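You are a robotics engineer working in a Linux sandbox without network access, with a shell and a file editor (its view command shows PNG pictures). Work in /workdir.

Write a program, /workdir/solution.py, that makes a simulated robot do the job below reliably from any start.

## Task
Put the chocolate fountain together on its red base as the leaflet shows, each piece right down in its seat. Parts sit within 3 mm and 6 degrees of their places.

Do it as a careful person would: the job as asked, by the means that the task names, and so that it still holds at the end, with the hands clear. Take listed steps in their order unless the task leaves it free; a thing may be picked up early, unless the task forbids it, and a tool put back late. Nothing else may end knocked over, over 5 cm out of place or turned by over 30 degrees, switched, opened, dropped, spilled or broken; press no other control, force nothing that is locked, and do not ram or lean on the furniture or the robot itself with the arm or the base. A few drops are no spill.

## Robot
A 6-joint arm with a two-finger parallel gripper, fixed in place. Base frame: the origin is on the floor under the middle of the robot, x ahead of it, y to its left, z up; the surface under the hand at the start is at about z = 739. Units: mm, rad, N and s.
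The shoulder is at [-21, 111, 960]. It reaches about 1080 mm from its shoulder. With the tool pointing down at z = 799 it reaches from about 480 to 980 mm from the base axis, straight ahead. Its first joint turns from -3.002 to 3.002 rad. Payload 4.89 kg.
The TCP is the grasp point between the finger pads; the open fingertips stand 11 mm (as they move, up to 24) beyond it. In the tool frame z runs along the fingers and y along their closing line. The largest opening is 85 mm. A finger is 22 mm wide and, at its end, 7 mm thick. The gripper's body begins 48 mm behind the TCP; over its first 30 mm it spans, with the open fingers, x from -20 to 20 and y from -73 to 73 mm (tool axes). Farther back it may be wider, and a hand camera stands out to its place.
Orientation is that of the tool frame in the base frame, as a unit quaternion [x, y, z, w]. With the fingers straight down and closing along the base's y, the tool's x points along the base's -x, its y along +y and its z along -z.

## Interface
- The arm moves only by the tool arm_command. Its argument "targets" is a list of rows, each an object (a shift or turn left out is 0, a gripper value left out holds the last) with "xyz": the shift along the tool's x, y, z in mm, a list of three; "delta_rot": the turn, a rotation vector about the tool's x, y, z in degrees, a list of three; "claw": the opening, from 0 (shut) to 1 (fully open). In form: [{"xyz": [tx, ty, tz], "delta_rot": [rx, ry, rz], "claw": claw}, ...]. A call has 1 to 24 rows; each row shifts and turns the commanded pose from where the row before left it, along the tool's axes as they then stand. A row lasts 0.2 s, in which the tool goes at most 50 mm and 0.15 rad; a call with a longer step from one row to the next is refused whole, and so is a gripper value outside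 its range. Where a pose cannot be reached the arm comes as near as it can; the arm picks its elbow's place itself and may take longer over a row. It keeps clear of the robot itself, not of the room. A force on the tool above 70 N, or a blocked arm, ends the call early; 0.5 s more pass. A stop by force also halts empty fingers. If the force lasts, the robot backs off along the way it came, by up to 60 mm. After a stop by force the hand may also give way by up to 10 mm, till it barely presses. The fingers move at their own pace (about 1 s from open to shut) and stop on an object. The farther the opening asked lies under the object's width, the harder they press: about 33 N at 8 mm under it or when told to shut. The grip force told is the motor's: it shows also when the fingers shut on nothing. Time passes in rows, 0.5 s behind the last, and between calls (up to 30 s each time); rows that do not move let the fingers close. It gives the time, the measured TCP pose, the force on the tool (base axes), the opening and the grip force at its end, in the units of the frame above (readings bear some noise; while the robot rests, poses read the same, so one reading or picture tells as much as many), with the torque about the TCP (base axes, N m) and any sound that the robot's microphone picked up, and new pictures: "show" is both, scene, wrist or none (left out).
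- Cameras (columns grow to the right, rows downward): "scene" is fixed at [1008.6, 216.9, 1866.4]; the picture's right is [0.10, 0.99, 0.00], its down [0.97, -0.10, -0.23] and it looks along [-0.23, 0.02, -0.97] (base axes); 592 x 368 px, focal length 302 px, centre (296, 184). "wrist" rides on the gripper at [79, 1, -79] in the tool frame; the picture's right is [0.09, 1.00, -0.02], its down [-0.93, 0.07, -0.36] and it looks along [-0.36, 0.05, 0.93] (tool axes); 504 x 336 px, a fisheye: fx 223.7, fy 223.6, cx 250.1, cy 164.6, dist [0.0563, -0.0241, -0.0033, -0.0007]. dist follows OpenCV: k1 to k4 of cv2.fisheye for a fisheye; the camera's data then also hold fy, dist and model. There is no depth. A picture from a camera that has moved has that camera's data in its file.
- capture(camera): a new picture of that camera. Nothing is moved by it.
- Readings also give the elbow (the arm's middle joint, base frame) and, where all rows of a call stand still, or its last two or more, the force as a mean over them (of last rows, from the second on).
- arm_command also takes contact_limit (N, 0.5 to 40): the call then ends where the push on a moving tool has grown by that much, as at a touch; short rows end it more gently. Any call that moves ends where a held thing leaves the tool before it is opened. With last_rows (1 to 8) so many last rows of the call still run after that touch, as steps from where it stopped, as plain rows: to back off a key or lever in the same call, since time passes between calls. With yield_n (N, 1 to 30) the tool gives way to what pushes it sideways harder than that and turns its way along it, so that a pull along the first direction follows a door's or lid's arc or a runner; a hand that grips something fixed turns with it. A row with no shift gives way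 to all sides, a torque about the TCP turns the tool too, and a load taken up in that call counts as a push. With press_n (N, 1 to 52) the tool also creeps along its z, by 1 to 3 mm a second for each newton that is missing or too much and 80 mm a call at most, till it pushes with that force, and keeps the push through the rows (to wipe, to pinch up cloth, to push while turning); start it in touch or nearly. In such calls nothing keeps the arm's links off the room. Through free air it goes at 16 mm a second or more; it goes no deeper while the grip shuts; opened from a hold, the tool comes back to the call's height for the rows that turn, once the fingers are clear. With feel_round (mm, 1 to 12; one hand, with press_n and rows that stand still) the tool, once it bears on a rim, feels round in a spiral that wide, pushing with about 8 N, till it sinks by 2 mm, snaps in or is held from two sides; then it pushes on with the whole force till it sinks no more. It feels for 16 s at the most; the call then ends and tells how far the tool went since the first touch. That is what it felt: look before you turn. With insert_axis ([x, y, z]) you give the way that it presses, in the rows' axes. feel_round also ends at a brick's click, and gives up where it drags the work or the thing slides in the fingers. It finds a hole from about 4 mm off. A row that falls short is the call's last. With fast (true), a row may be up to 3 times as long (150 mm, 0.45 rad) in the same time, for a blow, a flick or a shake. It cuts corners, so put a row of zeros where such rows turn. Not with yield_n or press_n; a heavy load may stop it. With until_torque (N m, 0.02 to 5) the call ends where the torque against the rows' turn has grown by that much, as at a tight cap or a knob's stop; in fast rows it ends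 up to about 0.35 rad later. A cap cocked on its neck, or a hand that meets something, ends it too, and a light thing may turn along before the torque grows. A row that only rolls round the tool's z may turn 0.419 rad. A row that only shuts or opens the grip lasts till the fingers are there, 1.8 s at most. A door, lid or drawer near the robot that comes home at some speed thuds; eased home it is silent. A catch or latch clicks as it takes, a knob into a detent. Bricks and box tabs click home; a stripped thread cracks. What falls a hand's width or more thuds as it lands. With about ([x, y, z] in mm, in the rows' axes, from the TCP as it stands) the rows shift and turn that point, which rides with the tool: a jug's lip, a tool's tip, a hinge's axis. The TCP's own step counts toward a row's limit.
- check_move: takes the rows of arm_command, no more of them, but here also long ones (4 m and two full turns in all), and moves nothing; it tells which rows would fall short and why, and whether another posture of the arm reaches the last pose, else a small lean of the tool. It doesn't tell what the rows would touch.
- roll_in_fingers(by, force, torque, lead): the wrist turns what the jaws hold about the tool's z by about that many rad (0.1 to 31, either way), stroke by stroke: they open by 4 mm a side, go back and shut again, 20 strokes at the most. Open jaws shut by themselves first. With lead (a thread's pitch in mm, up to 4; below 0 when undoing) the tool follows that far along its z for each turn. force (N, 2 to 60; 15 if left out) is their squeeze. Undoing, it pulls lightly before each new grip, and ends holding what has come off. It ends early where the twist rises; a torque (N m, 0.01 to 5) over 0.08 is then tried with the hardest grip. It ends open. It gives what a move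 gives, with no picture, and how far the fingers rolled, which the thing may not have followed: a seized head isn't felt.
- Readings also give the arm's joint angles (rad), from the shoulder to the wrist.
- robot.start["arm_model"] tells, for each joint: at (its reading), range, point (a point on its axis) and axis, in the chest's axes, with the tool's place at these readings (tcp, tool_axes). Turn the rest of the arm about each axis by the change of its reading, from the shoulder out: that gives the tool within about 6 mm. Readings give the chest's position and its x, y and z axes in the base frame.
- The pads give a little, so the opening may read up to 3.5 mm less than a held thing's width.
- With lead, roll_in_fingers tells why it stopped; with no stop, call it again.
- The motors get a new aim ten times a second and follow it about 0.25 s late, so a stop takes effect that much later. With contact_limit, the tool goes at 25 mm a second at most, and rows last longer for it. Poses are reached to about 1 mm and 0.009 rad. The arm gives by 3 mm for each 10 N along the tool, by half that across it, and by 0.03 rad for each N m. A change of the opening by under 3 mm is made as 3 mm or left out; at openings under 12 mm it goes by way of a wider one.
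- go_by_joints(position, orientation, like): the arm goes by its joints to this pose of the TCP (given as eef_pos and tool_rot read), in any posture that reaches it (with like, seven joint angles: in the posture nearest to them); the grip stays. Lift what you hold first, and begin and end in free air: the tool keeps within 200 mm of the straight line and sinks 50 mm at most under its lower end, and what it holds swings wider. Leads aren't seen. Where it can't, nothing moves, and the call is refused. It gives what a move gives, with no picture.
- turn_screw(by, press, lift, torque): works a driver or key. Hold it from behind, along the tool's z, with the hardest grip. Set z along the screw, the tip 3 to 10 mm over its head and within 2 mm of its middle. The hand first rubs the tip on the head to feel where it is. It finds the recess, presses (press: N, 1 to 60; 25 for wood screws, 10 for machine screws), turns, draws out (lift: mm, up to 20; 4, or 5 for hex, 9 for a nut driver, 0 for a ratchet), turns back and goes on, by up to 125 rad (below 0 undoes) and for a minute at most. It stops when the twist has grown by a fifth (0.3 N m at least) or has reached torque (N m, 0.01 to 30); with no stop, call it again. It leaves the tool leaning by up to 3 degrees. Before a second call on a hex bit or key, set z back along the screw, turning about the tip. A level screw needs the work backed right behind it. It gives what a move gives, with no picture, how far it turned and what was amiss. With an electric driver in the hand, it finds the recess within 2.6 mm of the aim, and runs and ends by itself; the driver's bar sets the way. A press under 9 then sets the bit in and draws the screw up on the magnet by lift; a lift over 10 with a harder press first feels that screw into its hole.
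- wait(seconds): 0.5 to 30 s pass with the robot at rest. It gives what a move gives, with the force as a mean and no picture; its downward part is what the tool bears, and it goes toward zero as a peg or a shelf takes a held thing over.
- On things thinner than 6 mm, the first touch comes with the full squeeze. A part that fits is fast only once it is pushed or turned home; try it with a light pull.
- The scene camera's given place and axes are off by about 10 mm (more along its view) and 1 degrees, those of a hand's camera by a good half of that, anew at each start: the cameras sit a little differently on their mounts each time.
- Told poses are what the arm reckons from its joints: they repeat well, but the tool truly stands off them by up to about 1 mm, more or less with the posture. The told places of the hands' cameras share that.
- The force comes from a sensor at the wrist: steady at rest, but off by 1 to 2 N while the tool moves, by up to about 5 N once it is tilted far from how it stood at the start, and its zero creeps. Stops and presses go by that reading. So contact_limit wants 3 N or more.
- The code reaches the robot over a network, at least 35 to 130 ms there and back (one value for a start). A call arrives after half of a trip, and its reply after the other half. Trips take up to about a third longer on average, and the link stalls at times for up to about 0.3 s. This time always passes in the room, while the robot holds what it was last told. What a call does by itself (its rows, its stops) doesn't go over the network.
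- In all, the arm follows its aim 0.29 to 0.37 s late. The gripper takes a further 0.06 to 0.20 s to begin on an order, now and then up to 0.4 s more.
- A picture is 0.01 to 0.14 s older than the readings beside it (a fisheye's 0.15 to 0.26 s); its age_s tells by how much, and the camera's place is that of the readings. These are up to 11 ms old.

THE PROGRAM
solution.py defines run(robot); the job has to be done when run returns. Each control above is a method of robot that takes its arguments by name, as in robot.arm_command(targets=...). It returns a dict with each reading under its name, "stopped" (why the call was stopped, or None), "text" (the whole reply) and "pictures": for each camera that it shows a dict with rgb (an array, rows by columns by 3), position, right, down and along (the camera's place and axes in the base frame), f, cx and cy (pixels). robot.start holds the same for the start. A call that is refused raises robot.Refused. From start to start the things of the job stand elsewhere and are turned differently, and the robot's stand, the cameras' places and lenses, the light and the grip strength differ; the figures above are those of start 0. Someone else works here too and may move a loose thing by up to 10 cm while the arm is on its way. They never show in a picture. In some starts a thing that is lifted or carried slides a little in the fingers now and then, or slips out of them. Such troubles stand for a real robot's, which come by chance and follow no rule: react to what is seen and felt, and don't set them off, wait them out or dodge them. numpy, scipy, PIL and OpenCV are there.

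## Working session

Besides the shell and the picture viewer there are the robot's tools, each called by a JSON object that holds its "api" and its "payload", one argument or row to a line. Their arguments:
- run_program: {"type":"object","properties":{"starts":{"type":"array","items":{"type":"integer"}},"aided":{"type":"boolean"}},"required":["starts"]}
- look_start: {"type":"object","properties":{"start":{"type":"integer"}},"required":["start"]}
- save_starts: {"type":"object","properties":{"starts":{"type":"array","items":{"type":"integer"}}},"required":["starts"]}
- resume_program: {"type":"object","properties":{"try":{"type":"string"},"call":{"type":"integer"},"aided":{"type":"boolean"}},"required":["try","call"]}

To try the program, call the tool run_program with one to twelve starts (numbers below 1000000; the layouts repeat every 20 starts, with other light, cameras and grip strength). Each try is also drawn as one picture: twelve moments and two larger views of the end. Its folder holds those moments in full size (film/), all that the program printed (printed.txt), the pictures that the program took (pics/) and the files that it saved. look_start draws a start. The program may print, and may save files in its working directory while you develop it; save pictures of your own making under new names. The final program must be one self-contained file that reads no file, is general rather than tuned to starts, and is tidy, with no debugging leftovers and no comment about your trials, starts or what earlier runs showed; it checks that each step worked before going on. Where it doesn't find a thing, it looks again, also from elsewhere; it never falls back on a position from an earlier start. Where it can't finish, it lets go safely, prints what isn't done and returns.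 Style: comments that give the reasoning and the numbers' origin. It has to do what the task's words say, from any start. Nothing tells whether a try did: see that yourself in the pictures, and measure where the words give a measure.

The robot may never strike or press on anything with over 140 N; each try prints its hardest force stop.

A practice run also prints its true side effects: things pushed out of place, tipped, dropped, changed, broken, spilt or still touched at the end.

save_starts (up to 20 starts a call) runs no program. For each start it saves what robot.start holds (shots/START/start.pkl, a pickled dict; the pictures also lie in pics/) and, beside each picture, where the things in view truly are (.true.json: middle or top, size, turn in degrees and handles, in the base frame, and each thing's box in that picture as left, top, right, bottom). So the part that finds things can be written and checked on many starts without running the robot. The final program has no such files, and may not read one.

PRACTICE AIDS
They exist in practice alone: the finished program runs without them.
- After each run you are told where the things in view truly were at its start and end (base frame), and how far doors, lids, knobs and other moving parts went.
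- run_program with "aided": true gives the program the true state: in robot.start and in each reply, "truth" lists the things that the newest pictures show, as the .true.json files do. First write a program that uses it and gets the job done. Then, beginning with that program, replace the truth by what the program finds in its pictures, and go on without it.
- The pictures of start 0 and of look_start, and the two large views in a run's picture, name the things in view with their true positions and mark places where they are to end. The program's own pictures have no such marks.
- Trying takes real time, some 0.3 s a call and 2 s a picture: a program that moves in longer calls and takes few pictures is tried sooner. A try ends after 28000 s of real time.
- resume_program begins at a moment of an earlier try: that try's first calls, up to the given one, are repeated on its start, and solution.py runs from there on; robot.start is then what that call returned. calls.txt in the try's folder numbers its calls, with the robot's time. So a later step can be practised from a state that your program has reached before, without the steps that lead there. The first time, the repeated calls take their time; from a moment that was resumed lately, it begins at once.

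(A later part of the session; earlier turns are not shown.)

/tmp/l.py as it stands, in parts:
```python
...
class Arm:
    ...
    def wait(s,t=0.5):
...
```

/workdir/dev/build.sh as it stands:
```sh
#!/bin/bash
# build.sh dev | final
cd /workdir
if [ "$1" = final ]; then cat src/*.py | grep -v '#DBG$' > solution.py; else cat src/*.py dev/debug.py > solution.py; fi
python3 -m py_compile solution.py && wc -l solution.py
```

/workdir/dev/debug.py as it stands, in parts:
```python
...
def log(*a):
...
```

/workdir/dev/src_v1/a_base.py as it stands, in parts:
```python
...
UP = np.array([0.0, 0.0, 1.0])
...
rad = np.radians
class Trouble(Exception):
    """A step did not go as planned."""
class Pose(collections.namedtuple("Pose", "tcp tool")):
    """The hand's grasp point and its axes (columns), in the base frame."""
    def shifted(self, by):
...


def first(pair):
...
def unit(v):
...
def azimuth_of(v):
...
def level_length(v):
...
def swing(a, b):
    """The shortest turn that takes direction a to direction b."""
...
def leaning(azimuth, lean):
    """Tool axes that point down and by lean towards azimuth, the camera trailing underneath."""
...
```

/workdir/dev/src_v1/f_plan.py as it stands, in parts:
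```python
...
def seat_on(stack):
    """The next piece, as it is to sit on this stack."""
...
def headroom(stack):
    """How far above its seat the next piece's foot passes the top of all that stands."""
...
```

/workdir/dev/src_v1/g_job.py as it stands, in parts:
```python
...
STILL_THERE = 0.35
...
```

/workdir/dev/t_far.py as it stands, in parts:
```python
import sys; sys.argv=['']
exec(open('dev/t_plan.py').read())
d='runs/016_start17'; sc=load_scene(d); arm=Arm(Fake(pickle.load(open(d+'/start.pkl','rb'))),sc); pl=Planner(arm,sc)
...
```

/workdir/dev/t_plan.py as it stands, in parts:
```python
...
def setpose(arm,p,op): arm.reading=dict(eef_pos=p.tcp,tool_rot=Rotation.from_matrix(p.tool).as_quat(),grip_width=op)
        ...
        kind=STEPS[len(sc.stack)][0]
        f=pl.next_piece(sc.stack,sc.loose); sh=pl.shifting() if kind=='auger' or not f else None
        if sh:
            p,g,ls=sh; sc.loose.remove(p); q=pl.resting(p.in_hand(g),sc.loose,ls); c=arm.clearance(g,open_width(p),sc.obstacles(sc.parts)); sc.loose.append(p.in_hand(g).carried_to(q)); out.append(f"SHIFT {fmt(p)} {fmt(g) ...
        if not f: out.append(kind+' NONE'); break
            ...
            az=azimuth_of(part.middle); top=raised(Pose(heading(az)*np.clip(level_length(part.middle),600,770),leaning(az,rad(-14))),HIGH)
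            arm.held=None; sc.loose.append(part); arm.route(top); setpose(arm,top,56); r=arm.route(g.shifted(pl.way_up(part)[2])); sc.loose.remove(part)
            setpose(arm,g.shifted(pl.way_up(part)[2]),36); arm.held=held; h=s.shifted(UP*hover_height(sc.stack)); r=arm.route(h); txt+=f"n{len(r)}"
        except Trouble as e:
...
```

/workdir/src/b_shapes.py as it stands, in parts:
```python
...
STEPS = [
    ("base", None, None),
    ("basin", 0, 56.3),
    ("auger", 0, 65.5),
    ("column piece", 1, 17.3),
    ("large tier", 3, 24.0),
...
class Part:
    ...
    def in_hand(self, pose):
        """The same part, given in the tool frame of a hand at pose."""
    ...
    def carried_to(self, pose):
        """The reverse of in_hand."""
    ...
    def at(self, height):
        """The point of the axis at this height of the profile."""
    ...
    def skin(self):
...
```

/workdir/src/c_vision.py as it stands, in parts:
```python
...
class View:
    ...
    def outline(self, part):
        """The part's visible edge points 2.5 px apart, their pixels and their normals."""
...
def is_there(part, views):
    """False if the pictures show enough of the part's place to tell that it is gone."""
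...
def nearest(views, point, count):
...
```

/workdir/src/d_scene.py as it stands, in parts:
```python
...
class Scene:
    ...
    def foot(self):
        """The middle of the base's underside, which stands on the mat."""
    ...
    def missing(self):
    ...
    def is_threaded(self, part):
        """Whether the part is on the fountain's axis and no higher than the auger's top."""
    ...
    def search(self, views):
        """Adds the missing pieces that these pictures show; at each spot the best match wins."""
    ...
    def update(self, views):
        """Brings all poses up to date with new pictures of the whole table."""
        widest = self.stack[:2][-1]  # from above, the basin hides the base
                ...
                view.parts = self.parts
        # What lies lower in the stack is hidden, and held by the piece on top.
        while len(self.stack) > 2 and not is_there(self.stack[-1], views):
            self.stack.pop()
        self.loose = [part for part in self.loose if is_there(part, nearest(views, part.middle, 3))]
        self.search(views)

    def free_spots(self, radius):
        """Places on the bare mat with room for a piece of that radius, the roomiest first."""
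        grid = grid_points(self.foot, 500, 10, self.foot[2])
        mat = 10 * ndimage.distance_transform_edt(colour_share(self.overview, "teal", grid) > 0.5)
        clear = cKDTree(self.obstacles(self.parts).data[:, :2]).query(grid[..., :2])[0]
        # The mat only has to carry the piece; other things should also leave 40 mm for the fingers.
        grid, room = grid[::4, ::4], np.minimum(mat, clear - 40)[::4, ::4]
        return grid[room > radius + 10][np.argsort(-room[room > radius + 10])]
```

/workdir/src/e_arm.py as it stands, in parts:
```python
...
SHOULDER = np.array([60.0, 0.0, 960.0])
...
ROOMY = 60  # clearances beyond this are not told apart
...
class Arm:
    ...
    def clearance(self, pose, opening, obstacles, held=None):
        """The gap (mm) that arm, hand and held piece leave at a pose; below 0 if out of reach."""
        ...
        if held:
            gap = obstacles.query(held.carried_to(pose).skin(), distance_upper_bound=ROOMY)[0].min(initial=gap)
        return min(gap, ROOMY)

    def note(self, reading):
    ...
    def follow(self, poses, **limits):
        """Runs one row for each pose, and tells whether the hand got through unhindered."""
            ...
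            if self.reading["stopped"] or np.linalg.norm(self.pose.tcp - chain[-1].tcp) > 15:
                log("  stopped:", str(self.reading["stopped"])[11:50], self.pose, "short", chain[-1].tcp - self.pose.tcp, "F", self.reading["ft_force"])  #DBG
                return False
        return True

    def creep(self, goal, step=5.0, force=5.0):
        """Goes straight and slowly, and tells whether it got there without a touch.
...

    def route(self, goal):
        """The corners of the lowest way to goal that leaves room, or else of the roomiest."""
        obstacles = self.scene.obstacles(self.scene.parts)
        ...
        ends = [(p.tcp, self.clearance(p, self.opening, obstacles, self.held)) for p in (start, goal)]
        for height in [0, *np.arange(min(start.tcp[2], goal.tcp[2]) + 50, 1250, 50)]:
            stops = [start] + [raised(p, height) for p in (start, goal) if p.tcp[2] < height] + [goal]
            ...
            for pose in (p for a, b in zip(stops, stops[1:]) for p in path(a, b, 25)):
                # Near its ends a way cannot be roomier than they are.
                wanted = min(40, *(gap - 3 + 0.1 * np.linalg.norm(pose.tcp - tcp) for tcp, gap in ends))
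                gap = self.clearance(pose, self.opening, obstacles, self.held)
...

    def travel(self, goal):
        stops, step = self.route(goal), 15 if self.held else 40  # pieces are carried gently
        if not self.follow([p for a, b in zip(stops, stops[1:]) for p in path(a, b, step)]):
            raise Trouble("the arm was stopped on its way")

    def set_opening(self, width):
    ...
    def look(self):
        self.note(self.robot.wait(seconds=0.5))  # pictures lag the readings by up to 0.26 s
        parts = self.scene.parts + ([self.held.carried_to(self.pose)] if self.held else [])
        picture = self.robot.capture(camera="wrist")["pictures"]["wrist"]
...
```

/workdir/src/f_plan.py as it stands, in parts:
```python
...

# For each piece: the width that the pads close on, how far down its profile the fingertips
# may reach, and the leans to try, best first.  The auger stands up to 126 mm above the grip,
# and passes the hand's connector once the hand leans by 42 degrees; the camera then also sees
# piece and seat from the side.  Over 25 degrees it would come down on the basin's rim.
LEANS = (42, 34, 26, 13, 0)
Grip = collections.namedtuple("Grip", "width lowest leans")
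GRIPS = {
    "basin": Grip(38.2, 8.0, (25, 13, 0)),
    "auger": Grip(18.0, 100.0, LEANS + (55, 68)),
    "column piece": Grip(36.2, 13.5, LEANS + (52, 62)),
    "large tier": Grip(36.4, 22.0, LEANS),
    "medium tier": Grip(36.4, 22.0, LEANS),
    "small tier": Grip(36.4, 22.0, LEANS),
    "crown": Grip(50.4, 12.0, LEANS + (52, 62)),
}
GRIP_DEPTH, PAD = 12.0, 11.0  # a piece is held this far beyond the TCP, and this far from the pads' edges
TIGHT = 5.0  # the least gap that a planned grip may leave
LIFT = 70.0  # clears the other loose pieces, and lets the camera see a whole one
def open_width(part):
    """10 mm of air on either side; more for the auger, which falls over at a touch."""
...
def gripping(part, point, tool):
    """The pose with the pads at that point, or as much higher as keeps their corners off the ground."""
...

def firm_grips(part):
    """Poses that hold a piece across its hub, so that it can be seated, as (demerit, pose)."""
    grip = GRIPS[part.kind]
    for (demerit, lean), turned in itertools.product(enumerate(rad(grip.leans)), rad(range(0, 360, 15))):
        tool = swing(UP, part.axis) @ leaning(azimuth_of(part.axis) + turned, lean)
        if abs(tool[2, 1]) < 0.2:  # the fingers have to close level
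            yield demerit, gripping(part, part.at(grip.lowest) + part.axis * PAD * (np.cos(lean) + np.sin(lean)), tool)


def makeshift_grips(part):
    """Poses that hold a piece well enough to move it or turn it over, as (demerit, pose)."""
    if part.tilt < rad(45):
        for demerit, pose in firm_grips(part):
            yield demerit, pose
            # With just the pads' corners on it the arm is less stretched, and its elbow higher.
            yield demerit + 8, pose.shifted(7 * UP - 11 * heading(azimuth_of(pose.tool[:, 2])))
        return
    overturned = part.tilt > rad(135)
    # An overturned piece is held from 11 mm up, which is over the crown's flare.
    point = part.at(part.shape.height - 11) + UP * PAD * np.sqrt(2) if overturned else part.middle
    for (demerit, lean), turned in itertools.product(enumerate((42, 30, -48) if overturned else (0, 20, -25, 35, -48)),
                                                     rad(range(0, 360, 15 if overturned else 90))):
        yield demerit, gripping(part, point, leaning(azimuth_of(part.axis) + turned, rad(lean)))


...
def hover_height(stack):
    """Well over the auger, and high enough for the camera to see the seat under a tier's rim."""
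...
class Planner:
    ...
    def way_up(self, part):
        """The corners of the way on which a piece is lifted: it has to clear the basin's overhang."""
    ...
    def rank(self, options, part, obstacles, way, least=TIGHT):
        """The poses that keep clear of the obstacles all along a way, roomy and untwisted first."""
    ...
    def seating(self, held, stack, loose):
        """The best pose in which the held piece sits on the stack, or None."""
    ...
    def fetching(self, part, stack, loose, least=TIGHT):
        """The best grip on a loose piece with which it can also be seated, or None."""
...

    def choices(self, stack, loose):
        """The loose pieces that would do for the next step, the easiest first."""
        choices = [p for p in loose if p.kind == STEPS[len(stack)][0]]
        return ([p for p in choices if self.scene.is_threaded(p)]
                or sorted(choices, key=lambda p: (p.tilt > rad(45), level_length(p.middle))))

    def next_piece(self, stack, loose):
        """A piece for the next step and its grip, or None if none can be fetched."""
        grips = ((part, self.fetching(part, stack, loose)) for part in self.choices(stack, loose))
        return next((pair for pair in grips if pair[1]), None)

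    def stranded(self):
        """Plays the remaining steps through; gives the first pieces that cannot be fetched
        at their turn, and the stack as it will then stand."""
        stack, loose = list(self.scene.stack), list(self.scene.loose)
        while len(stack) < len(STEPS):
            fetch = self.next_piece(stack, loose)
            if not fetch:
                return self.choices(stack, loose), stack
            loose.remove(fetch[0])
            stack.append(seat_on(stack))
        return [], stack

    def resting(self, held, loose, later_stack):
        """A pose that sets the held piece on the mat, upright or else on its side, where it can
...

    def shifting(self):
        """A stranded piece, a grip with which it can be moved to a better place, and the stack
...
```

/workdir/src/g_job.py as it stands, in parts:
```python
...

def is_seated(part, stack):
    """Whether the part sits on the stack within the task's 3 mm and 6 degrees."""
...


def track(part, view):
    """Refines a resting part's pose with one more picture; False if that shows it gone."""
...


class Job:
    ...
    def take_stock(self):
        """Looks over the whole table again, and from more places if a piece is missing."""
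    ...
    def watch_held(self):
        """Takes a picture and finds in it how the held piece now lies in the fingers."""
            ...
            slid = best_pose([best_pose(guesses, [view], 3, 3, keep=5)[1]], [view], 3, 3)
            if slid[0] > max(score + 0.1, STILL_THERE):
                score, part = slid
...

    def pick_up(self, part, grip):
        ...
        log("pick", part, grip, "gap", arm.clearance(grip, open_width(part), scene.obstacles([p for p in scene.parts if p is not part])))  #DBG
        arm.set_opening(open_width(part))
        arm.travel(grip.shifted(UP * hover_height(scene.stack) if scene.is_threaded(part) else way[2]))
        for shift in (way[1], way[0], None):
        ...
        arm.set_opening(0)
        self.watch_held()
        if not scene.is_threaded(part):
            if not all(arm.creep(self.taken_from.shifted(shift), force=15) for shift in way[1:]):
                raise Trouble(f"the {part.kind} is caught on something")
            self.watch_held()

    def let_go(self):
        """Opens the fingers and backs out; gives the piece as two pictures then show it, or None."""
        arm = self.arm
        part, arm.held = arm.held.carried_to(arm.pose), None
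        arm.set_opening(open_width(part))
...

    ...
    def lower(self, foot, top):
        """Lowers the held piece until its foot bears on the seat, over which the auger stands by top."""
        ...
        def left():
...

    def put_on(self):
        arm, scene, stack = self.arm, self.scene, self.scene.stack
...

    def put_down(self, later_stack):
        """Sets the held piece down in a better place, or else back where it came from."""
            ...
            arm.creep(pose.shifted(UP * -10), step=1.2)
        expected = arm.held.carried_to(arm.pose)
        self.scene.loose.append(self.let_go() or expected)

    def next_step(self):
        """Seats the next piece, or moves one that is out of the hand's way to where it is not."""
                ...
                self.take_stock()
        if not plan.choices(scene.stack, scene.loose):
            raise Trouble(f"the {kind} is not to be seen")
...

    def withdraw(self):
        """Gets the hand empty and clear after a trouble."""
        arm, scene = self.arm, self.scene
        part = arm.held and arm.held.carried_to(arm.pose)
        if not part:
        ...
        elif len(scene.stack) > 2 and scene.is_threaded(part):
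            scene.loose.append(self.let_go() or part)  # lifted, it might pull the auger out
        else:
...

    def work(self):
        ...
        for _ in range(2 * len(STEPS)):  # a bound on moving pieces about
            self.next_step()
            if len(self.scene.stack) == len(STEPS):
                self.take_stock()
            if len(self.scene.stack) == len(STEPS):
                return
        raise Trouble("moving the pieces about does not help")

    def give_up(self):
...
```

```bash
cd /workdir && dev/sum.sh runs/014* runs/015* runs/016* | grep -v "^\[[0-9]*\] ... gap[0-9]* lean[0-9]* ([-0-9.,]*)@[-0-9.]* =>" | cut -c1-190; grep -h "SLIP\|left the" runs/*/log.txt | cut -c1-200; head -c 600 runs/016_start24/calls.txt; grep -o "finger_force[^,]*" runs/016*/calls.txt | head -3
```

```text
== runs/014_start10
[36] col gap29 lean43 [41 held 0.8 d1.7,-0.4,-2.8 r3] drag14 [45 held 0.61 d-2.2,-0.2,1.4 r-6] (0.3,-0.1)@1.2 firm -4.35 [47 held 0.63 d-2.1,0.4,-3.3 r-0] => 1.3,-0.0,-0.5 tilt 0.2
[64] col gap28 lean39 [69 held 0.77 d2.2,0.0,-3.6 r4] drag15 [73 held 0.6 d-1.6,-0.4,1.3 r-6] [74 held 0.61 d0.1,0.1,1.5 r3] (0.8,0.6)@-0.4 => 0.3,0.5,-0.5 tilt 0.3
[80] track <medium tier foot [729.9 385.7 758.7] tilt 0.5@13> 0.05 345
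[78] med gap41 lean33 [80] TROUBLE the medium tier is no longer where it was
[100] col gap29 lean40 [105 held 0.77 d1.5,0.0,-2.8 r3] drag10 [110 held 0.61 d-1.3,-0.1,1.1 r-5] (2.6,-0.1)@0.9 => -0.4,0.0,0.1 tilt 1.2
[114] sma gap32 lean42 (-0.3,-0.4)@1.1 firm 0.59 => -0.0,-0.2,0.5 tilt 0.5

== runs/014_start11
[12] bas gap43 lean26 [19 held 0.74 d1.5,-0.1,1.9 r-0] (-1.0,-0.1)@0.5 => -0.8,-0.4,0.5 tilt 0.3
[24] aug gap49 lean42 [29] TROUBLE the auger slipped out of the fingers
[47] col gap11 lean41 [52] TROUBLE the column piece slipped out of the fingers
[58] track <column piece foot [ 893.4 -305.4  734.7] tilt 1.5@4> 0.20 76
[63] col gap8 lean38 drag11 (0.3,0.2)@-0.0 => -0.5,1.0,-0.4 tilt 0.3
[91] col gap60 lean42 drag10 (0.1,0.3)@-0.4 => 0.4,-0.0,-0.3 tilt 0.5
 [119] TROUBLE the hand cannot get at the column piece

== runs/014_start12
[12] bas gap46 lean25 [18 held 0.35 d0.9,0.3,4.1 r-8] [19 held 0.51 d3.7,0.2,5.4 r-0] (0.4,0.6)@0.1 => -0.0,0.5,0.1 tilt 0.1
[24] aug gap53 lean42 [28 held 0.8 d-0.8,-0.1,-3.4 r-1] (-0.3,-0.5)@1.7 firm 1.43 => -0.7,-0.7,0.4 tilt 0.2
[38] col gap23 lean42 drag16 (-0.2,-0.2)@-0.0 => -1.2,-0.3,-0.6 tilt 1.2
[66] col gap54 lean42 [71] TROUBLE the column piece slipped out of the fingers
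 [75] TROUBLE there is no clear way for the arm
 [81] TROUBLE the hand cannot get at the column piece

== runs/014_start13
[24] aug gap44 lean42 [28 held 0.85 d-0.4,0.2,-2.3 r-1] (-0.7,0.5)@3.4 firm 3.27 => -0.9,0.7,1.4 tilt 0.1
[36] col gap34 lean42 [41 held 0.78 d1.6,-0.0,-2.5 r2] drag14 [46 held 0.57 d-1.4,0.2,-0.7 r-5] (0.1,0.0)@1.9 firm 1.17 => 2.0,-0.7,-0.8 tilt 0.6
[64] col gap19 lean42 drag9 (0.0,0.3)@-0.1 => -1.3,0.3,0.0 tilt 1.3
[92] col gap56 lean39 [97 held 0.8 d1.5,-0.0,-2.3 r2] drag16 [102 held 0.61 d-1.2,0.4,0.9 r-5] (1.0,0.8)@0.6 [103 held 0.73 d0.9,-0.5,0.8 r3] => -0.0,0.8,-0.1 tilt 0.6
 [105] TROUBLE the small tier is not to be seen

== runs/015_start11
== runs/016_start11
[24] col gap10 lean43 [29] put down <tcp [888.6 258.5 794.1] lean 42 az 90> <column piece foot [888.3 276.9 749.8] ti
[45] col gap9 lean42 [49 held 0.5 d-8.7,-8.2,2.0 r-2] [50 held 0.76 d8.8,8.7,-2.1 r1] drag12 (-0.1,-0.5)@-0.0 => -0.8,0.1,-0.4 tilt 1.5
[73] col gap60 lean42 [75] TROUBLE the column piece does not lie as it was seen before
[81] col gap18 lean34 drag11 [91 held 0.48 d-0.0,0.0,-0.1 r0] (0.1,0.3)@-0.0 => -0.6,-0.2,0.1 tilt 0.4
[109] col gap34 lean42 drag14 (-0.1,0.2)@-0.1 => -0.2,-0.0,-0.2 tilt 1.0

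== runs/016_start12
[38] col gap23 lean41 drag18 (-0.0,-0.3)@-0.3 => 0.2,0.2,-0.6 tilt 0.6
[66] col gap51 lean42 drag13 (-0.5,-0.1)@-0.2 => 0.0,-0.4,0.2 tilt 1.2
[94] col gap23 lean35 drag12 (-0.3,-0.1)@0.3 => -0.8,0.1,-0.0 tilt 0.4

== runs/016_start14
[24] aug gap26 lean13 [30] TROUBLE the fountain is no longer where it was
 [30] put down <tcp [707.4 145.5 880.1] lean 13 az 0> <auger foot [709.9 146.  755.1] tilt 0.0@1
[51] col gap44 lean41 drag16 (0.2,0.1)@-0.8 => 0.2,0.5,-0.9 tilt 0.9
[79] col gap32 lean43 drag19 (0.6,-0.1)@-0.1 => 0.1,-0.1,-0.7 tilt 1.7
[107] col gap35 lean44 drag21 (-0.5,-0.5)@0.1 => -0.1,0.0,0.1 tilt 0.7
[133] cro gap39 lean38 [137 held 0.48 d0.1,0.8,0.2 r-0] (0.1,0.7)@-0.6 => -0.1,0.3,-0.4 tilt 1.0

== runs/016_start17
[38] col gap49 lean42 drag16 (0.3,0.5)@-0.3 => -0.2,0.8,-0.5 tilt 0.7
[52] lar gap49 lean42 [58] TROUBLE the fountain is no longer where it was
 [58] put down <tcp [670.8 422.6 804.4] lean 42 az -60> <large tier foot [675.1 416.  757. ] til
[81] col gap33 lean43 drag17 (0.2,-0.3)@-0.0 => -0.2,-0.0,-0.4 tilt 1.8
 [95] TROUBLE the hand cannot get at the medium tier
 [101] TROUBLE the hand cannot get at the medium tier
 [107] TROUBLE the hand cannot get at the medium tier

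== runs/016_start24
[24] col gap59 lean0 [29] put down <tcp [770.2 172.5 781.6] lean 1 az 0> <column piece foot [770.  153.2 770.1] tilt
[45] col gap44 lean41 drag11 (0.3,-0.2)@-0.3 => -0.2,0.1,-0.7 tilt 0.5
[59] lar gap60 lean42 [64] TROUBLE the large tier slipped out of the fingers
[84] col gap60 lean43 drag12 (0.1,-0.3)@0.1 => -0.6,0.1,-0.2 tilt 1.6
[112] col gap60 lean48 drag14 (-0.1,-0.8)@-0.6 => -0.8,0.1,-0.2 tilt 0.9
[126] sma gap27 lean42 [132 held 0.74 d2.6,-0.3,2.9 r-3] (0.3,0.1)@0.7 => 0.1,-0.2,0.7 tilt 0.5
[140] cro gap60 lean39 [144] TROUBLE the crown is caught on something
 [144] TROUBLE the crown slipped out of the fingers
[150] cro gap53 lean42 [155] put down <tcp [ 587.6 -396.6  785.8] lean 47 az -30> <crown foot [ 582.8 -393.8  777.2] ti
[159] cro gap33 lean28 [163 held 0.49 d-10.1,0.9,13.0 r-20] [164 held 0.75 d4.0,-0.9,-9.4 r-11] (0.1,0.1)@0.1 => -1.0,0.2,-0.0 tilt 0.9

== runs/016_start28
[24] col gap21 lean35 [29] put down <tcp [578.8 279.  773.8] lean 37 az -120> <column piece foot [586.1 291.6 764. ] 
[47] col gap19 lean41 drag8 (0.6,-0.1)@-0.2 => -0.7,-0.0,-0.7 tilt 2.2
[75] col gap44 lean42 drag16 (-0.2,-0.5)@0.2 => 1.9,0.8,-0.1 tilt 1.8
[103] col gap22 lean49 drag11 (0.1,0.4)@0.1 => 0.2,0.6,-0.3 tilt 2.0

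[64]   SLIP at <tcp [ 633.5   73.  1117.3] lean 38 az -83> 0.00 stopped in row 24: the held thing left the tool; the commanded pose is now the measured one
[144]   stopped: row 10: the held thing left the tool; t <tcp [ 691.  -574.   844.3] lean 42 az -49> short [0.6 0.5 2.8] F [0.2, 0.0, -1.5]
[144]   SLIP at <tcp [ 691.4 -573.5  874.4] lean 42 az -49> 0.00 None
1 0.9 s arm_command
2 1.0 s capture
3 3.3 s arm_command
4 4.3 s wait
5 4.4 s capture
6 6.2 s arm_command
7 7.2 s wait
8 7.3 s capture
9 9.0 s arm_command
10 10.1 s wait
11 10.2 s capture
12 11.9 s arm_command
13 13.0 s wait
14 13.1 s capture
15 15.7 s arm_command
16 16.8 s wait
17 16.8 s capture
18 22.1 s arm_command
19 23.2 s wait
20 23.3 s capture
21 26.3 s arm_command
22 27.4 s wait
23 27.4 s capture
24 31.2 s arm_command
25 32.3 s wait
26 32.4 s capture
27 34.5 s arm_command
28 35.6 s wait
29 35.6 s capture
30 38.0 s arm_command
31 39.1 s wait
32 39.1 s capture
33 41.9 s arm_command
34 43.Traceback (most recent call last):
  File "<stdin>", line 2, in <module>
FileNotFoundError: [Errno 2] No such file or directory: 'runs/015_start11/log.txt'
```

```bash
cd /workdir && cut -c1-160 runs/012_start13/printed.txt | head -50; grep -A22 "^\[107\] pick" runs/016_start14/log.txt | cut -c1-200; cat dev/lib0.py
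```

```text
[ 728.3  -33.9 1027. ] [ 1.15 -1.76 -0.14]
8 [ 0.5 -0.8 -8.1] [0.1 0.7 0.5] [0.1 0.8 0.5]
11 [  0.3   0.2 -10.7] [0.2 0.4 0.5] [0.3 0.5 0.6]
13 [ -1.2   0.1 -13.1] [0.2 0.2 1.7] [0.2 0.2 2. ]
go [ 728.3  -33.9 1012. ] err [-0.2  0.   2. ] [0. 0. 0.] F [0.1, -1.5, 4.5] w 35.7 t 220.6
15 [ -0.1   0.  -13. ] [-1.   0.3  4.6] [-1.1  0.3  4.6]
go [ 728.3  -33.9 1010. ] err [-0.3  0.4  3.7] [-0.05 -0.4   0.11] F [0.8, -2.0, 11.7] w 35.7 t 223.0
17 [ -0.4   0.3 -13.3] [-0.3 -0.2 11.8] [-0.5 -0.2 12. ]
20 [  0.6  -0.5 -18.8] [ 0.2  0.1 13. ] [-0.4 -0.1 13.4]
25 [ -0.1   0.2 -25.3] [-0.5 -0.3 13.9] [-0.2 -0.4 13.6]
30 [  0.1  -0.1 -30.7] [-0.   0.2 12.7] [ 0.   0.1 12.7]
40 [ -0.2   0.  -38.9] [ 0.2  0.8 13.8] [ 0.1  0.5 13.9]
50 [ -0.1  -0.2 -51.1] [-1.2  1.  13.2] [-0.7  0.7 12.2]
70 [ -0.1  -0.2 -69. ] [ 0.4  0.9 14. ] [ 0.2  0.7 13.9]
go [728.3 -33.9 967. ] err [ 0.8 -0.8 -7.2] [-0.1   0.22 -0.04] F [0.7, -1.5, -0.3] w 35.7 t 245.5
60 [  0.9  -0.8 -66.9] [-0.4  0.3 -0.2] [-0.4  0.2 -0.1]
50 [  0.    0.8 -49.9] [-0.2  0.2 -0.1] [ 0.1 -0.  -0.2]
go [728.3 -33.9 927. ] err [-0.4  0.   7.5] [ 0.29 -0.77  0.48] F [2.2, -2.0, 13.8] w 35.7 t 257.9
100 [ -0.4   0.  -92.6] [ 1.1 -0.2 13.9] [ 0.8  0.1 14. ]
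140 [-3.0e-01 -1.0e-01 -1.4e+02] [ 1.   1.9 13.8] [ 0.8  1.8 14. ]
150 [-1.000e-01  2.000e-01 -1.498e+02] [ 1.6  0.7 13.7] [ 1.5  1.  13.7]
156 [ 1.000e-01  2.000e-01 -1.561e+02] [-0.6 -0.3 13.5] [-0.6 -0.3 13.6]
160 [   0.     0.2 -159.8] [ 2.1 -1.2 13.7] [ 1.8 -1.3 13.8]
163 [  -0.2   -0.4 -162.5] [ 0.8  1.4 14.5] [ 0.7  1.2 14.4]
[107] pick <column piece foot [726.9 348.9 753.2] tilt 2.8@84> <tcp [722.  357.  790.8] lean 44 az -51> gap 35.08
[108]   seen <column piece foot [726.6 348.4 755.2] tilt 0.1@-152> 0.79
[109]   seen <column piece foot [726.5 348.9 755.5] tilt 0.4@-74> 0.82
[110]   seen <column piece foot [726.4 349.  755.5] tilt 0.5@-56> 0.72
[111]   held 0.69 d [-0.17 -0.26  0.04] rot [-0.02 -0.03  0.02] <column piece foot [726.2 348.7 755.6] tilt 0.5@-59> w 35.60 F [-0.65, 1.02, 0.92]
[112]   held 0.76 d [-0.11 -0.06  0.11] rot [-0.04 -0.07  0.04] <column piece foot [726.4 348.2 825.3] tilt 0.5@-65> w 35.60 F [-0.74, 0.6, -0.39]
[113]   held 0.71 d [-0.21  0.19 -0.02] rot [-0.05 -0.03  0.05] <column piece foot [ 650.5  -33.8 1031.4] tilt 0.4@142> w 35.60 F [-0.81, 0.81, -0.46]
[113]  stage 73.71 nudge [0. 0. 0.] 25 arrived True off [-0.7   0.47 73.73] push 0.60
[114]   held 0.73 d [ 0.08 -0.04  0.35] rot [-0.06 -0.13  0.06] <column piece foot [ 649.4  -33.4 1004.8] tilt 0.5@-101> w 35.60 F [-0.79, 0.77, 0.47]
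[114]  stage 58.71 nudge [0. 0. 0.] 25 arrived True off [-0.16  0.19 58.81] push 0.40
[115]   held 0.71 d [-0.17 -0.1   0.  ] rot [-0.03 -0.04  0.03] <column piece foot [649.8 -33.8 990.2] tilt 0.1@-159> w 35.60 F [-0.85, 0.27, 0.0]
[115]  stage 31 nudge [0. 0. 0.] 25 arrived True off [ 0.54 -0.02 41.38] push 20.90
[116]   held 0.69 d [0.13 0.13 0.17] rot [-0.05 -0.06  0.04] <column piece foot [650.4 -33.8 972.5] tilt 1.2@176> w 35.60 F [-1.35, 1.09, 20.31]
[116]  stage 14 nudge [0. 0. 0.] 25 arrived True off [ 0.21  0.07 12.99] push 21.10
[117]   held 0.59 d [-0.2  -0.21 -0.18] rot [-0.    0.04  0.  ] <column piece foot [650.  -34.1 944.4] tilt 0.0@90> w 35.60 F [-0.86, 1.21, 20.66]
[117]   stopped: row 16: the force on the tool changed b <tcp [640.8 -34.  969.7] lean 42 az -3> short [ 0.47  0.52 -5.15] F [-0.1, 0.1, 2.3]
[117]  stage -5 nudge [0. 0. 0.] 26.90 arrived False off [-0.54 -0.46  0.14] push 2.70
[118]   held 0.81 d [-0.04  0.2   0.04] rot [-0.02 -0.    0.02] <column piece foot [649.2 -34.  931.6] tilt 0.7@6> w 35.60 F [0.17, 0.51, 3.14]
[120]   released <column piece foot [649.2 -34.  931.6] tilt 0.7@6> -> 0.79 <column piece foot [649.4 -33.9 931.5] tilt 0.7@3>
[120] SEATED? column piece [-0.36  0.    0.06] [-0.11  0.02  0.06] 0.70 t 591.30
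[121] pick <small tier foot [ 515.5 -172.6  754.8] tilt 0.3@-15> <tcp [ 519.1 -178.4  802. ] lean 34 az -240> gap 22.19
[122]   seen <small tier foot [ 515.5 -172.8  754.6] tilt 0.1@-44> 0.64
[123]   seen <small tier foot [ 515.5 -173.   755.1] tilt 0.2@87> 0.70
import numpy as np, cv2, pickle
from scipy.spatial.transform import Rotation as Rot
D=np.radians
def unit(v):
    v=np.asarray(v,float); return v/np.linalg.norm(v)
def turn(v): return Rot.from_rotvec(v).as_matrix()

class Arm:
    def __init__(s, robot):
        s.r=robot; s.last=robot.start
    @property
    def p(s): return np.array(s.last['eef_pos'],float)
    @property
    def R(s): return Rot.from_quat(s.last['tool_rot']).as_matrix()
    def rows(s,p,R,step=45,astep=0.14):
        p0=s.p; R0=s.R
        rv=Rot.from_matrix(R0.T@R).as_rotvec()
        n=max(1,int(np.ceil(max(np.linalg.norm(p-p0)/step,np.linalg.norm(rv)/astep))))
        out=[]; Rc=R0
        for i in range(n):
            out.append({'xyz':(Rc.T@(p-p0)/n).tolist(),'delta_rot':np.degrees(rv/n).tolist()})
            Rc=Rc@Rot.from_rotvec(rv/n).as_matrix()
        return out
    def go(s,p=None,R=None,step=45,claw=None,v=False,**kw):
        p=s.p if p is None else np.asarray(p,float); R=s.R if R is None else R
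        c=s.r.check_move(targets=s.rows(p,R,1000,3))['text']
        if 'every row' not in c:
            print('UNREACH',p.round(),c); return False
        rows=s.rows(p,R,step)
        if claw is not None: rows[0]['claw']=claw
        for i in range(0,len(rows),24):
            s.last=s.r.arm_command(targets=rows[i:i+24],**kw)
            if s.last['stopped']:
                print('STOP',s.last['stopped'],s.p,s.last['ft_force']); return False
        if v or np.linalg.norm(s.p-p)>2 or np.linalg.norm(s.last['ft_force'])>6:
            print('go',p.round(1),'err',(s.p-p).round(2),np.degrees(Rot.from_matrix(s.R@R.T).as_rotvec()).round(2),'F',s.last['ft_force'],'w',s.last['grip_width'],'t',s.last['time'])
        return True
    def claw(s,c):
        s.last=s.r.arm_command(targets=[{'claw':c}]); print('claw',c,s.last['grip_width'],s.last['finger_force'],s.last['ft_force'])
    def wait(s,t=0.5):
        s.last=s.r.wait(seconds=t); return s.last
    def snap(s,name,cam='wrist'):
        s.wait()
        c=s.r.capture(camera=cam)
        d=dict(c['pictures'][cam]); d['eef']=s.last['eef_pos']; d['rot']=s.last['tool_rot']; d['truth']=c.get('truth'); d['width']=s.last['grip_width']
        pickle.dump(d,open(f'cap_{name}.pkl','wb'))
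        return d

def frame(z,x):
    z=unit(z); x=np.asarray(x,float); x=unit(x-z*(x@z)); return np.column_stack([x,np.cross(z,x),z])
def down(az,tilt=0):
    d=np.array([np.cos(az),np.sin(az),0]); up=np.array([0,0,1.])
    return frame(d*np.sin(tilt)-up*np.cos(tilt),-d*np.cos(tilt)-up*np.sin(tilt))
```

```bash
cd /workdir && cp -r src dev/src_v2 && python3 - <<'E'
import re
def sub(f,a,b,n=1):
    s=open(f).read(); assert s.count(a)==n,(f,a,s.count(a)); open(f,'w').write(s.replace(a,b))
def between(f,a,b,new):
    s=open(f).read(); i=s.index(a); j=s.index(b,i) if b else len(s); open(f,'w').write(s[:i]+new+s[j:])
f='src/f_plan.py'
between(f,'# For each piece: the width','GRIP_DEPTH, PAD','''# For each piece: the width that the pads close on, how far down its profile the fingertips
# may reach and how far they must, and the leans to try, best first.  The auger stands up to
# 126 mm above the grip, and passes the hand's connector once the hand leans by 42 degrees; the
# camera then also sees piece and seat from the side.  Over 25 degrees it would come down on
# the basin's rim.
LEANS = (42, 34, 26, 13, 0, 50, 56, 62)
Grip = collections.namedtuple("Grip", "width lowest shallowest leans")
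GRIPS = {
    "basin": Grip(38.2, 8.0, 17.0, (25, 13, 0)),
    "auger": Grip(18.0, 100.0, 115.0, LEANS + (68,)),
    "column piece": Grip(36.2, 13.5, 31.0, LEANS),
    "large tier": Grip(36.4, 22.0, 31.0, LEANS),
    "medium tier": Grip(36.4, 22.0, 31.0, LEANS),
    "small tier": Grip(36.4, 22.0, 31.0, LEANS),
    "crown": Grip(50.4, 12.0, 21.0, LEANS),
}
''')
sub(f,'TIGHT = 5.0  # the least gap','TIGHT = 3.0  # the least gap')
between(f,'def firm_grips','    overturned = part.tilt','''def firm_grips(part):
    """Poses that hold a piece across its hub, so that it can be seated, as (demerit, pose)."""
    grip = GRIPS[part.kind]
    ahead = azimuth_of(part.axis if part.tilt > rad(11) else part.middle - SHOULDER)
    for (demerit, lean), turned in itertools.product(enumerate(rad(grip.leans)), rad(range(0, 360, 15))):
        tool = swing(UP, part.axis) @ leaning(ahead + turned, lean)
        if abs(tool[2, 1]) < np.sin(rad(12)):  # the fingers have to close about level
            point = part.at(grip.lowest) + part.axis * PAD * (np.cos(lean) + np.sin(lean))
            yield demerit, gripping(part, point, tool)


def makeshift_grips(part):
    """Poses that hold a piece well enough to move it or turn it over, as (demerit, pose)."""
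    grip = GRIPS[part.kind]
    if part.tilt < rad(45):
        for demerit, (tcp, tool) in firm_grips(part):
            yield demerit, Pose(tcp, tool)
            # With just the pads' ends on it the arm is less stretched, and its elbow higher.
            along_end = min((grip.shallowest - grip.lowest + 1) / max(abs(tool[:, 0] @ part.axis), 0.1), 16)
            yield demerit + 8, Pose(part.at(grip.shallowest) - tool @ (PAD - along_end, 0, GRIP_DEPTH + PAD), tool)
        return
''')
between(f,'    def choices','    def next_piece','''    def choices(self, stack, loose):
        """The loose pieces that would do for the next step; first the one that most crowds
        the piece for the step after."""
        kinds = [kind for kind, _, _ in STEPS[len(stack):]]
        choices, after = [p for p in loose if p.kind == kinds[0]], [p for p in loose if p.kind in kinds[1:2]]
        return ([p for p in choices if self.scene.is_threaded(p)]
                or sorted(choices, key=lambda p: sum(level_length(p.middle - other.middle) for other in after)))

''')
between(f,'    def stranded','    def resting','''    def stranded(self):
        """Plays the remaining steps through, and yields the pieces that cannot be fetched at
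        their turn, each with the stack as it will then stand."""
        stack, loose = self.scene.stack, self.scene.loose
        while len(stack) < len(STEPS):
            fetch = self.next_piece(stack, loose)
            parts = fetch[:1] if fetch else self.choices(stack, loose)
            if not fetch:
                yield from ((part, stack) for part in parts)
            stack, loose = stack + [seat_on(stack)], [p for p in loose if p not in parts[:1]]

''')
between(f,'    def shifting',None,'''    def shifting(self, candidates):
        """The first of the (piece, stack that it is meant for) that can be moved to a better
        place, with the grip for that; or None."""
        scene = self.scene
        for part, later_stack in candidates:
            others = [p for p in scene.loose if p is not part]
            obstacles = scene.obstacles(scene.stack + others)
            for grip in self.rank(makeshift_grips(part), part, obstacles, self.way_up(part))[:6]:
                if not scene.is_threaded(part) and self.resting(part.in_hand(grip), others, later_stack):
                    return part, later_stack, grip
        return None


''')
f='src/e_arm.py'
sub(f,'''            gap = obstacles.query(held.carried_to(pose).skin(), distance_upper_bound=ROOMY)[0].min(initial=gap)
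''','''            skin = held.carried_to(pose).skin()
            gap = min(gap, obstacles.query(skin, distance_upper_bound=ROOMY)[0].min(),
                      skin[:, 2].min() - self.scene.foot[2])
''')
sub(f,'''"F", self.reading["ft_force"])  #DBG
                return False''','''"F", self.reading["ft_force"])  #DBG
                if "left the tool" in str(self.reading["stopped"]):
                    self.note(self.robot.wait(seconds=1))  # by then fingers that are empty have shut
                return False''')
sub(f,'''np.arange(min(start.tcp[2], goal.tcp[2]) + 50, 1250, 50)]''','''np.arange(min(start.tcp[2], goal.tcp[2]) + 35, 1250, 35)]''')
sub(f,'''                # Near its ends a way cannot be roomier than they are.
                wanted = min(40, *(gap - 3''','''                # Near its ends a way cannot be roomier than they are.
                wanted = min(room, *(gap - 3''')
sub(f,'def route(self, goal):','def route(self, goal, room):')
sub(f,'that leaves room, or else','that leaves this room, or else')
sub(f,'''        stops, step = self.route(goal), 15 if self.held else 40  # pieces are carried gently
''','''        # Pieces are carried gently; the faster empty hand cuts corners, and needs more room.
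        step, room = (15, 25) if self.held else (40, 40)
        stops = self.route(goal, room)
''')
f='src/d_scene.py'
between(f,'        # What lies lower in the stack is hidden','    def free_spots','''        self.loose = [part for part in self.loose if is_there(part, nearest(views, part.middle, 3))]
        # The top piece hides and holds those under it.  It shows poorly from above, so it only
        # counts as gone if it turns up elsewhere.
        doubtful = self.stack.pop() if len(self.stack) > 2 and not is_there(self.stack[-1], views) else None
        self.search(views)
        if doubtful:
            self.loose = [part for part in self.loose if part.kind != doubtful.kind or not self.is_threaded(part)]
            self.stack += [doubtful][:self.missing()[doubtful.kind]]

''')
f='src/g_job.py'
sub(f,'''            if slid[0] > max(score + 0.1, STILL_THERE):''','''            if slid[0] > max(score + 0.1, STILL_THERE) and abs(slid[1].in_hand(pose).middle[1]) < 2.5:''')
between(f,'    def let_go','        arm.set_opening(open_width(part))\n        views','''    def let_go(self, part):
        """Opens the fingers and backs out; gives the piece as two pictures then show it, or None."""
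        arm = self.arm
        arm.held = None
''')
sub(f,'''                self.watch_held()
                if height < 0 and abs(left()) < 2.5:
                    return
''','''                self.watch_held()
                too_tight = kind == "column piece" and not arrived and fit_length + 3 < left() < top - 10
                if too_tight or (height < 0 and abs(left()) < 2.5):
                    return
''')
between(f,'    def put_on','    def put_down','''    def push_down(self, column):
        """Pushes on the rim of a column that sits too tight on the auger for the grip to move it."""
        arm, stack = self.arm, self.scene.stack
        grip, seat = self.plan.fetching(column, stack, self.scene.loose), seat_on(stack)
        if not grip:
            return column
        home = grip.shifted(seat.at(column.shape.height) - column.at(GRIPS[column.kind].lowest))
        arm.set_opening(open_width(column))
        arm.travel(home.shifted(UP * (column.middle[2] - seat.middle[2] + 10)))
        arm.set_opening(25)  # clear of the auger's 18 mm, and over the rim
        arm.creep(home.shifted(UP * -18), step=3.0, force=40)  # the arm gives by some 0.5 mm a newton
        log(" pushed", arm.pose.tcp - home.tcp, arm.push)  #DBG
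        arm.follow([arm.pose.shifted(UP * 20)])
        return self.let_go(seat)

    def finish(self, part):
        """Adds a released piece to the stack, once it is seen to sit right."""
        scene, seat = self.scene, seat_on(self.scene.stack)
        if part and part.kind == "column piece" and scene.is_threaded(part) and not is_seated(part, seat):
            part = self.push_down(part)
        if part: log("SEATED?", part.kind, part.at(0) - seat.at(0), part.middle - seat.middle, np.degrees(part.tilt), "t", self.arm.reading["time"])  #DBG
        if not part or not is_seated(part, seat):
            scene.loose += [part] if part else []
            raise Trouble(f"the {seat.kind} is not right down in its seat")
        scene.stack.append(part)

    def bring_over(self):
        """Carries the held piece over the fountain, and makes sure of both in a picture."""
        arm, scene, stack = self.arm, self.scene, self.scene.stack
        pose = self.plan.seating(arm.held, stack, scene.loose)
        if pose:
            # It stays low until it is beside the fountain, so that it cannot fall far.
            away = (arm.pose.tcp - pose.tcp) * (1, 1, 0)
            beside = pose.shifted(scene.foot - seat_on(stack).at(0) + UP * LIFT
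                                  + unit(away) * min(level_length(away), 220))
            if arm.clearance(beside, arm.opening, scene.obstacles(scene.parts), arm.held) > 20:
                arm.travel(beside)
            arm.travel(pose.shifted(UP * hover_height(stack)))
            view = self.watch_held()
            if not is_there(max(stack[:2], key=lambda part: len(view.outline(part)[0])), [view]):
                raise Trouble("the fountain is no longer where it was")
            track(stack[STEPS[len(stack)][1]], view)
        if not pose or not self.plan.seating(arm.held, stack, scene.loose):
            raise Trouble(f"the {arm.held.kind} cannot be seated as it is held")

    def put_on(self):
        arm, stack = self.arm, self.scene.stack
        if not self.scene.is_threaded(arm.load):
            self.bring_over()
        self.lower(seat_on(stack).at(0), headroom(stack))
        self.finish(self.let_go(arm.load))

''')
sub(f,'''        expected = arm.held.carried_to(arm.pose)
        self.scene.loose.append(self.let_go() or expected)''','''        expected = arm.load
        self.scene.loose.append(self.let_go(expected) or expected)''')
sub(f,'self.let_go() or part)','self.let_go(part) or part)')
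sub(f,'arm.held and arm.held.carried_to(arm.pose)','arm.load')
s=open(f).read().replace('arm.held.carried_to(arm.pose)','arm.load'); open(f,'w').write(s)
between(f,'def is_seated','def track','''def is_seated(part, seat):
    """Whether the part sits within the task's 3 mm and 6 degrees."""
    return np.linalg.norm(part.middle - seat.middle) < 3 and part.tilt < rad(6)


''')
between(f,'        if not plan.choices(scene.stack, scene.loose):','    def withdraw','''        choices = plan.choices(scene.stack, scene.loose)
        if not choices:
            raise Trouble(f"the {kind} is not to be seen")
        part = choices[0]
        if kind == "column piece" and scene.is_threaded(part) and part.middle[2] > seat_on(scene.stack).middle[2] + 12:
            scene.loose.remove(part)  # it has stuck on the auger, short of its socket
            self.finish(part)
            return
        fetch, shift = plan.next_piece(scene.stack, scene.loose), None
        if not fetch:
            # The hand needs up to 200 mm of room beside a piece.
            neighbours = [p for p in scene.loose if 0 < level_length(p.middle - part.middle) < 200]
            shift = plan.shifting((p, scene.stack) for p in choices + neighbours)
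        elif kind == "auger":  # once it stands it bars the way to the far side, so that is cleared first
            shift = plan.shifting(plan.stranded())
        if shift:
            part, later_stack, grip = shift
            self.pick_up(part, grip)
            self.put_down(later_stack)
        elif fetch:
            self.pick_up(*fetch)
            self.put_on()
        else:
            raise Trouble(f"the hand cannot get at the {kind}")

''')
sub(f,'''            self.next_step()
            if len(self.scene.stack) == len(STEPS):
                self.take_stock()
            if len(self.scene.stack) == len(STEPS):
                return
''','''            if len(self.scene.stack) == len(STEPS):
                return
            self.next_step()
            if len(self.scene.stack) == len(STEPS):
                self.take_stock()
''')
f='src/e_arm.py'
sub(f,'''    @property
    def push(self):''','''    @property
    def load(self):
        """The held piece in the base frame, or None."""
        return self.held and self.held.carried_to(self.pose)

    @property
    def push(self):''')
sub(f,'([self.held.carried_to(self.pose)] if','([self.load] if')
f='dev/t_plan.py'
sub(f,"sh=pl.shifting() if kind=='auger' or not f else None","sh=pl.shifting((p,sc.stack) for p in pl.choices(sc.stack,sc.loose)) if not f else pl.shifting(pl.stranded()) if kind=='auger' else None")
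sub(f,"p,g,ls=sh","p,ls,g=sh")
sub(f,"arm.route(top)","arm.route(top,40)")
sub(f,"r=arm.route(g.shifted(pl.way_up(part)[2]))","r=arm.route(g.shifted(pl.way_up(part)[2]),40)")
sub(f,'''r=arm.route(h); txt+=f"n{len(r)}"''','''away=(arm.pose.tcp-s.tcp)*(1,1,0); b=s.shifted(sc.foot-seat_on(sc.stack).at(0)+UP*LIFT+unit(away)*min(level_length(away),220))
            if arm.clearance(b,36,sc.obstacles(sc.parts),held)>20: r=arm.route(b,25); txt+=f" low{max(p.tcp[2] for p in r)-b.tcp[2]:.0f}"; setpose(arm,b,36)
            r=arm.route(h,25); txt+=f" n{len(r)}"''')
E
dev/build.sh dev; (python3 dev/t_plan.py runs/016_start17 runs/016_start11 runs/016_start12 runs/016_start14 runs/014_start10 runs/014_start13 runs/009_start2[01] > dev/o1.txt 2>&1 & python3 dev/t_plan.py runs/009_start2[2-9] > dev/o2.txt 2>&1; wait); cat dev/o1.txt dev/o2.txt
```

```text
1447 solution.py
17 5 bas r748 25 c36>12 low0 n2 | aug r686 42 c60>60 low0 n3 | col r953 42 c36>12 low0 n3 | lar r838 42 c57>13 n3 | col r817 42 c51>12 low0 n3 | SHIFT <medium tier foot [863.9 662.  750.8] tilt 7.8@41> <tcp [854.1 654.1 798.5] lean 42 az 39> c5 <medium tier foot [755.2 456.1 756.9] tilt 0.0@104> | med r882 42 c29>13 low0 n3 | col r905 42 c32>12 low0 n3 | sma r660 42 c25>13 n3 | cro r983 42 c60>20 low0 n2
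11 6 bas r788 25 c42>12 low0 n2 | SHIFT <column piece foot [1021.4  313.2  736.8] tilt 0.8@-133> <tcp [1004.9  302.3  781.8] lean 43 az 33> c11 <column piece foot [888.5 276.8 749.8] tilt 0.0@-90> | aug r682 42 c39>60 low0 n3 | col r931 42 c28>12 low0 n3 | lar r795 42 c39>13 n3 | col r880 26 c18>4 low0 n3 | med r979 42 c33>13 low0 n3 | col r927 42 c37>12 low0 n3 | sma r714 42 c32>13 n3 | cro r1006 42 c38>20 low0 n3
12 4 bas r632 25 c54>12 low0 n3 | aug r609 42 c50>60 low0 n3 | col r1038 42 c15>11 low0 n3 | lar r764 42 c56>13 n3 | col r735 34 c27>8 low0 n3 | med r927 42 c42>13 low0 n3 | col r760 42 c45>12 low0 n3 | sma r651 42 c37>13 n3 | cro r856 42 c60>20 low0 n2
14 5 bas r640 25 c30>11 low0 n2 | aug r531 13 c26>60 low0 n3 | col r807 42 c33>12 n2 | lar r677 42 c60>13 n3 | col r699 42 c43>12 low0 n3 | med r856 42 c35>13 n3 | col r787 42 c34>12 low0 n3 | sma r544 42 c19>13 n3 | cro r854 42 c37>19 low0 n3
10 5 bas r694 25 c45>12 low0 n2 | aug r575 42 c33>60 low0 n3 | col r836 42 c34>12 n2 | lar r708 42 c53>13 n3 | col r796 42 c27>12 low0 n3 | med r826 42 c33>13 low0 n3 | col r871 42 c37>12 low0 n3 | sma r669 42 c37>13 low0 n3 | cro r874 42 c60>20 low0 n3
13 4 bas r690 25 c38>11 low1 n2 | aug r579 42 c30>60 low0 n3 | col r902 42 c38>11 low1 n3 | lar r781 42 c47>13 n3 | col r723 42 c52>12 low0 n3 | med r793 42 c51>13 low0 n3 | col r835 34 c28>12 low0 n3 | small tier NONE
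20 4 bas r692 25 c32>11 low0 n2 | aug r627 42 c44>60 low0 n3 | col r988 42 c44>12 low0 n3 | lar r738 42 c30>13 n3 | col r737 42 c32>12 low0 n3 | med r993 42 c17>13 n3 | col r829 42 c30>12 low0 n3 | sma r666 42 c31>13 n3 | cro r824 42 c51>20 low0 n2
21 4 bas r696 25 c35>12 low0 n2 | aug r593 42 c60>60 low0 n3 | col r995 42 c28>12 low0 n3 | lar r732 42 c42>13 n3 | col r730 42 c31>12 low0 n3 | med r894 42 c18>13 n4 | col r800 42 c53>12 low0 n3 | sma r589 42 c33>13 n2 | cro r846 42 c35>20 low0 n2
22 4 bas r766 25 c32>11 low0 n2 | aug r649 42 c52>60 low0 n3 | col r1056 42 c20>12 low0 n3 | lar r750 42 c52>13 n4 | col r772 42 c50>12 low0 n3 | med r927 42 c31>13 low0 n3 | col r916 42 c30>12 low0 n3 | sma r648 42 c30>13 n2 | cro r897 42 c34>19 low0 n3
23 5 bas r750 25 c38>11 low0 n2 | aug r658 42 c38>60 n3 | col r940 42 c30>12 low0 n3 | lar r792 42 c52>13 n3 | col r802 42 c33>12 low0 n3 | med r930 42 c43>13 low0 n3 | col r949 42 c31>12 low0 n3 | sma r663 42 c35>13 n3 | cro r970 42 c60>19 low0 n2
24 6 bas r684 25 c28>11 low0 n2 | SHIFT <column piece foot [862.4 263.3 759.7] tilt 91.7@71> <tcp [869.1 282.5 771.1] lean 0 az -19> c59 <column piece foot [770.2 153.2 770.4] tilt 90.0@90> | aug r541 42 c33>60 low0 n3 | col r790 42 c60>12 low0 n3 | lar r638 42 c60>13 n3 | col r723 42 c41>12 low0 n3 | med r844 42 c34>13 low0 n3 | col r829 42 c29>12 low0 n3 | sma r581 42 c23>13 n3 | cro r907 42 c60>20 low0 n3
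25 5 bas r776 25 c37>11 low0 n2 | aug r624 42 c30>51 low0 n3 | col r894 42 c20>12 n2 | lar r779 42 c50>13 n3 | col r800 34 c32>8 low0 n3 | med r955 42 c45>13 low23 n3 | col r915 42 c37>12 low0 n3 | sma r692 42 c39>13 n3 | cro r967 42 c54>20 low0 n3
26 4 bas r716 25 c53>11 low0 n2 | aug r620 42 c43>60 low0 n2 | col r972 42 c38>12 low0 n3 | lar r732 42 c34>13 n3 | col r772 42 c39>12 low0 n3 | med r917 42 c37>13 low0 n3 | col r946 42 c41>12 low0 n3 | sma r631 42 c32>13 low0 n3 | cro r875 42 c40>19 low0 n2
27 4 bas r676 25 c37>12 low0 n2 | aug r555 42 c45>60 low0 n3 | col r939 42 c36>12 low0 n3 | lar r664 42 c53>13 n3 | col r784 42 c37>12 low0 n3 | med r878 42 c31>13 low0 n3 | col r846 42 c32>12 low0 n3 | sma r580 42 c30>13 n3 | cro r883 42 c60>20 low0 n3
28 6 bas r655 25 c60>12 low0 n4 | SHIFT <column piece foot [878.4 478.9 748.9] tilt 90.6@3> <tcp [893.  479.8 758.5] lean 35 az 3> c23 <column piece foot [575.4 251.3 763.4] tilt 90.0@90> | aug r577 42 c38>60 low0 n3 | col r637 42 c27>12 n3 | lar r753 42 c45>13 n3 | col r693 42 c20>13 low0 n3 | med r838 42 c30>13 low0 n3 | col r860 42 c42>13 low0 n3 | sma r591 42 c60>13 low0 n3 | cro r779 42 c34>21 low1 n2
29 4 bas r678 25 c38>12 low0 n2 | aug r574 42 c48>60 low0 n3 | col r911 42 c42>12 low0 n3 | lar r739 42 c36>13 n3 | col r704 42 c41>13 low0 n3 | med r901 42 c55>13 n3 | col r832 42 c30>13 low0 n3 | sma r592 42 c32>13 n3 | cro r849 42 c60>20 low0 n2
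```

```bash
cd /workdir && cat > dev/ed.py <<'E'
def sub(f,a,b,n=1):
    s=open(f).read(); assert s.count(a)==n,(f,a,s.count(a)); open(f,'w').write(s.replace(a,b))
def between(f,a,b,new):
    s=open(f).read(); i=s.index(a); j=s.index(b,i) if b else len(s); open(f,'w').write(s[:i]+new+s[j:])
A,B,C,D,E,F,G=['src/'+n+'.py' for n in 'a_base b_shapes c_vision d_scene e_arm f_plan g_job'.split()]
E
python3 - <<'E'
exec(open('dev/ed.py').read())
sub(F,'TIGHT = 3.0  # the least gap that a planned grip may leave','TIGHT, TIGHTEST = 5.0, 3.0  # the least gap that a planned pose may leave, and that of a last resort')
sub(F,'obstacles, self.way_up(part))[:6]','obstacles, self.way_up(part), TIGHTEST)[:6]')
between(G,'            away = (arm.pose.tcp','            arm.travel(pose.shifted(UP * hover','''            away, obstacles = (arm.pose.tcp - pose.tcp) * (1, 1, 0), scene.obstacles(scene.parts)
            on_mat = pose.shifted(scene.foot - seat_on(stack).at(0) + unit(away) * min(level_length(away), 220))
            for beside in (on_mat.shifted(UP * (LIFT + more)) for more in (0, 35, 70, 105)):
                if arm.clearance(beside, arm.opening, obstacles, arm.held) > 20:
                    arm.travel(beside)
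                    break
''')
E
dev/build.sh dev
```

```text
1448 solution.py
```

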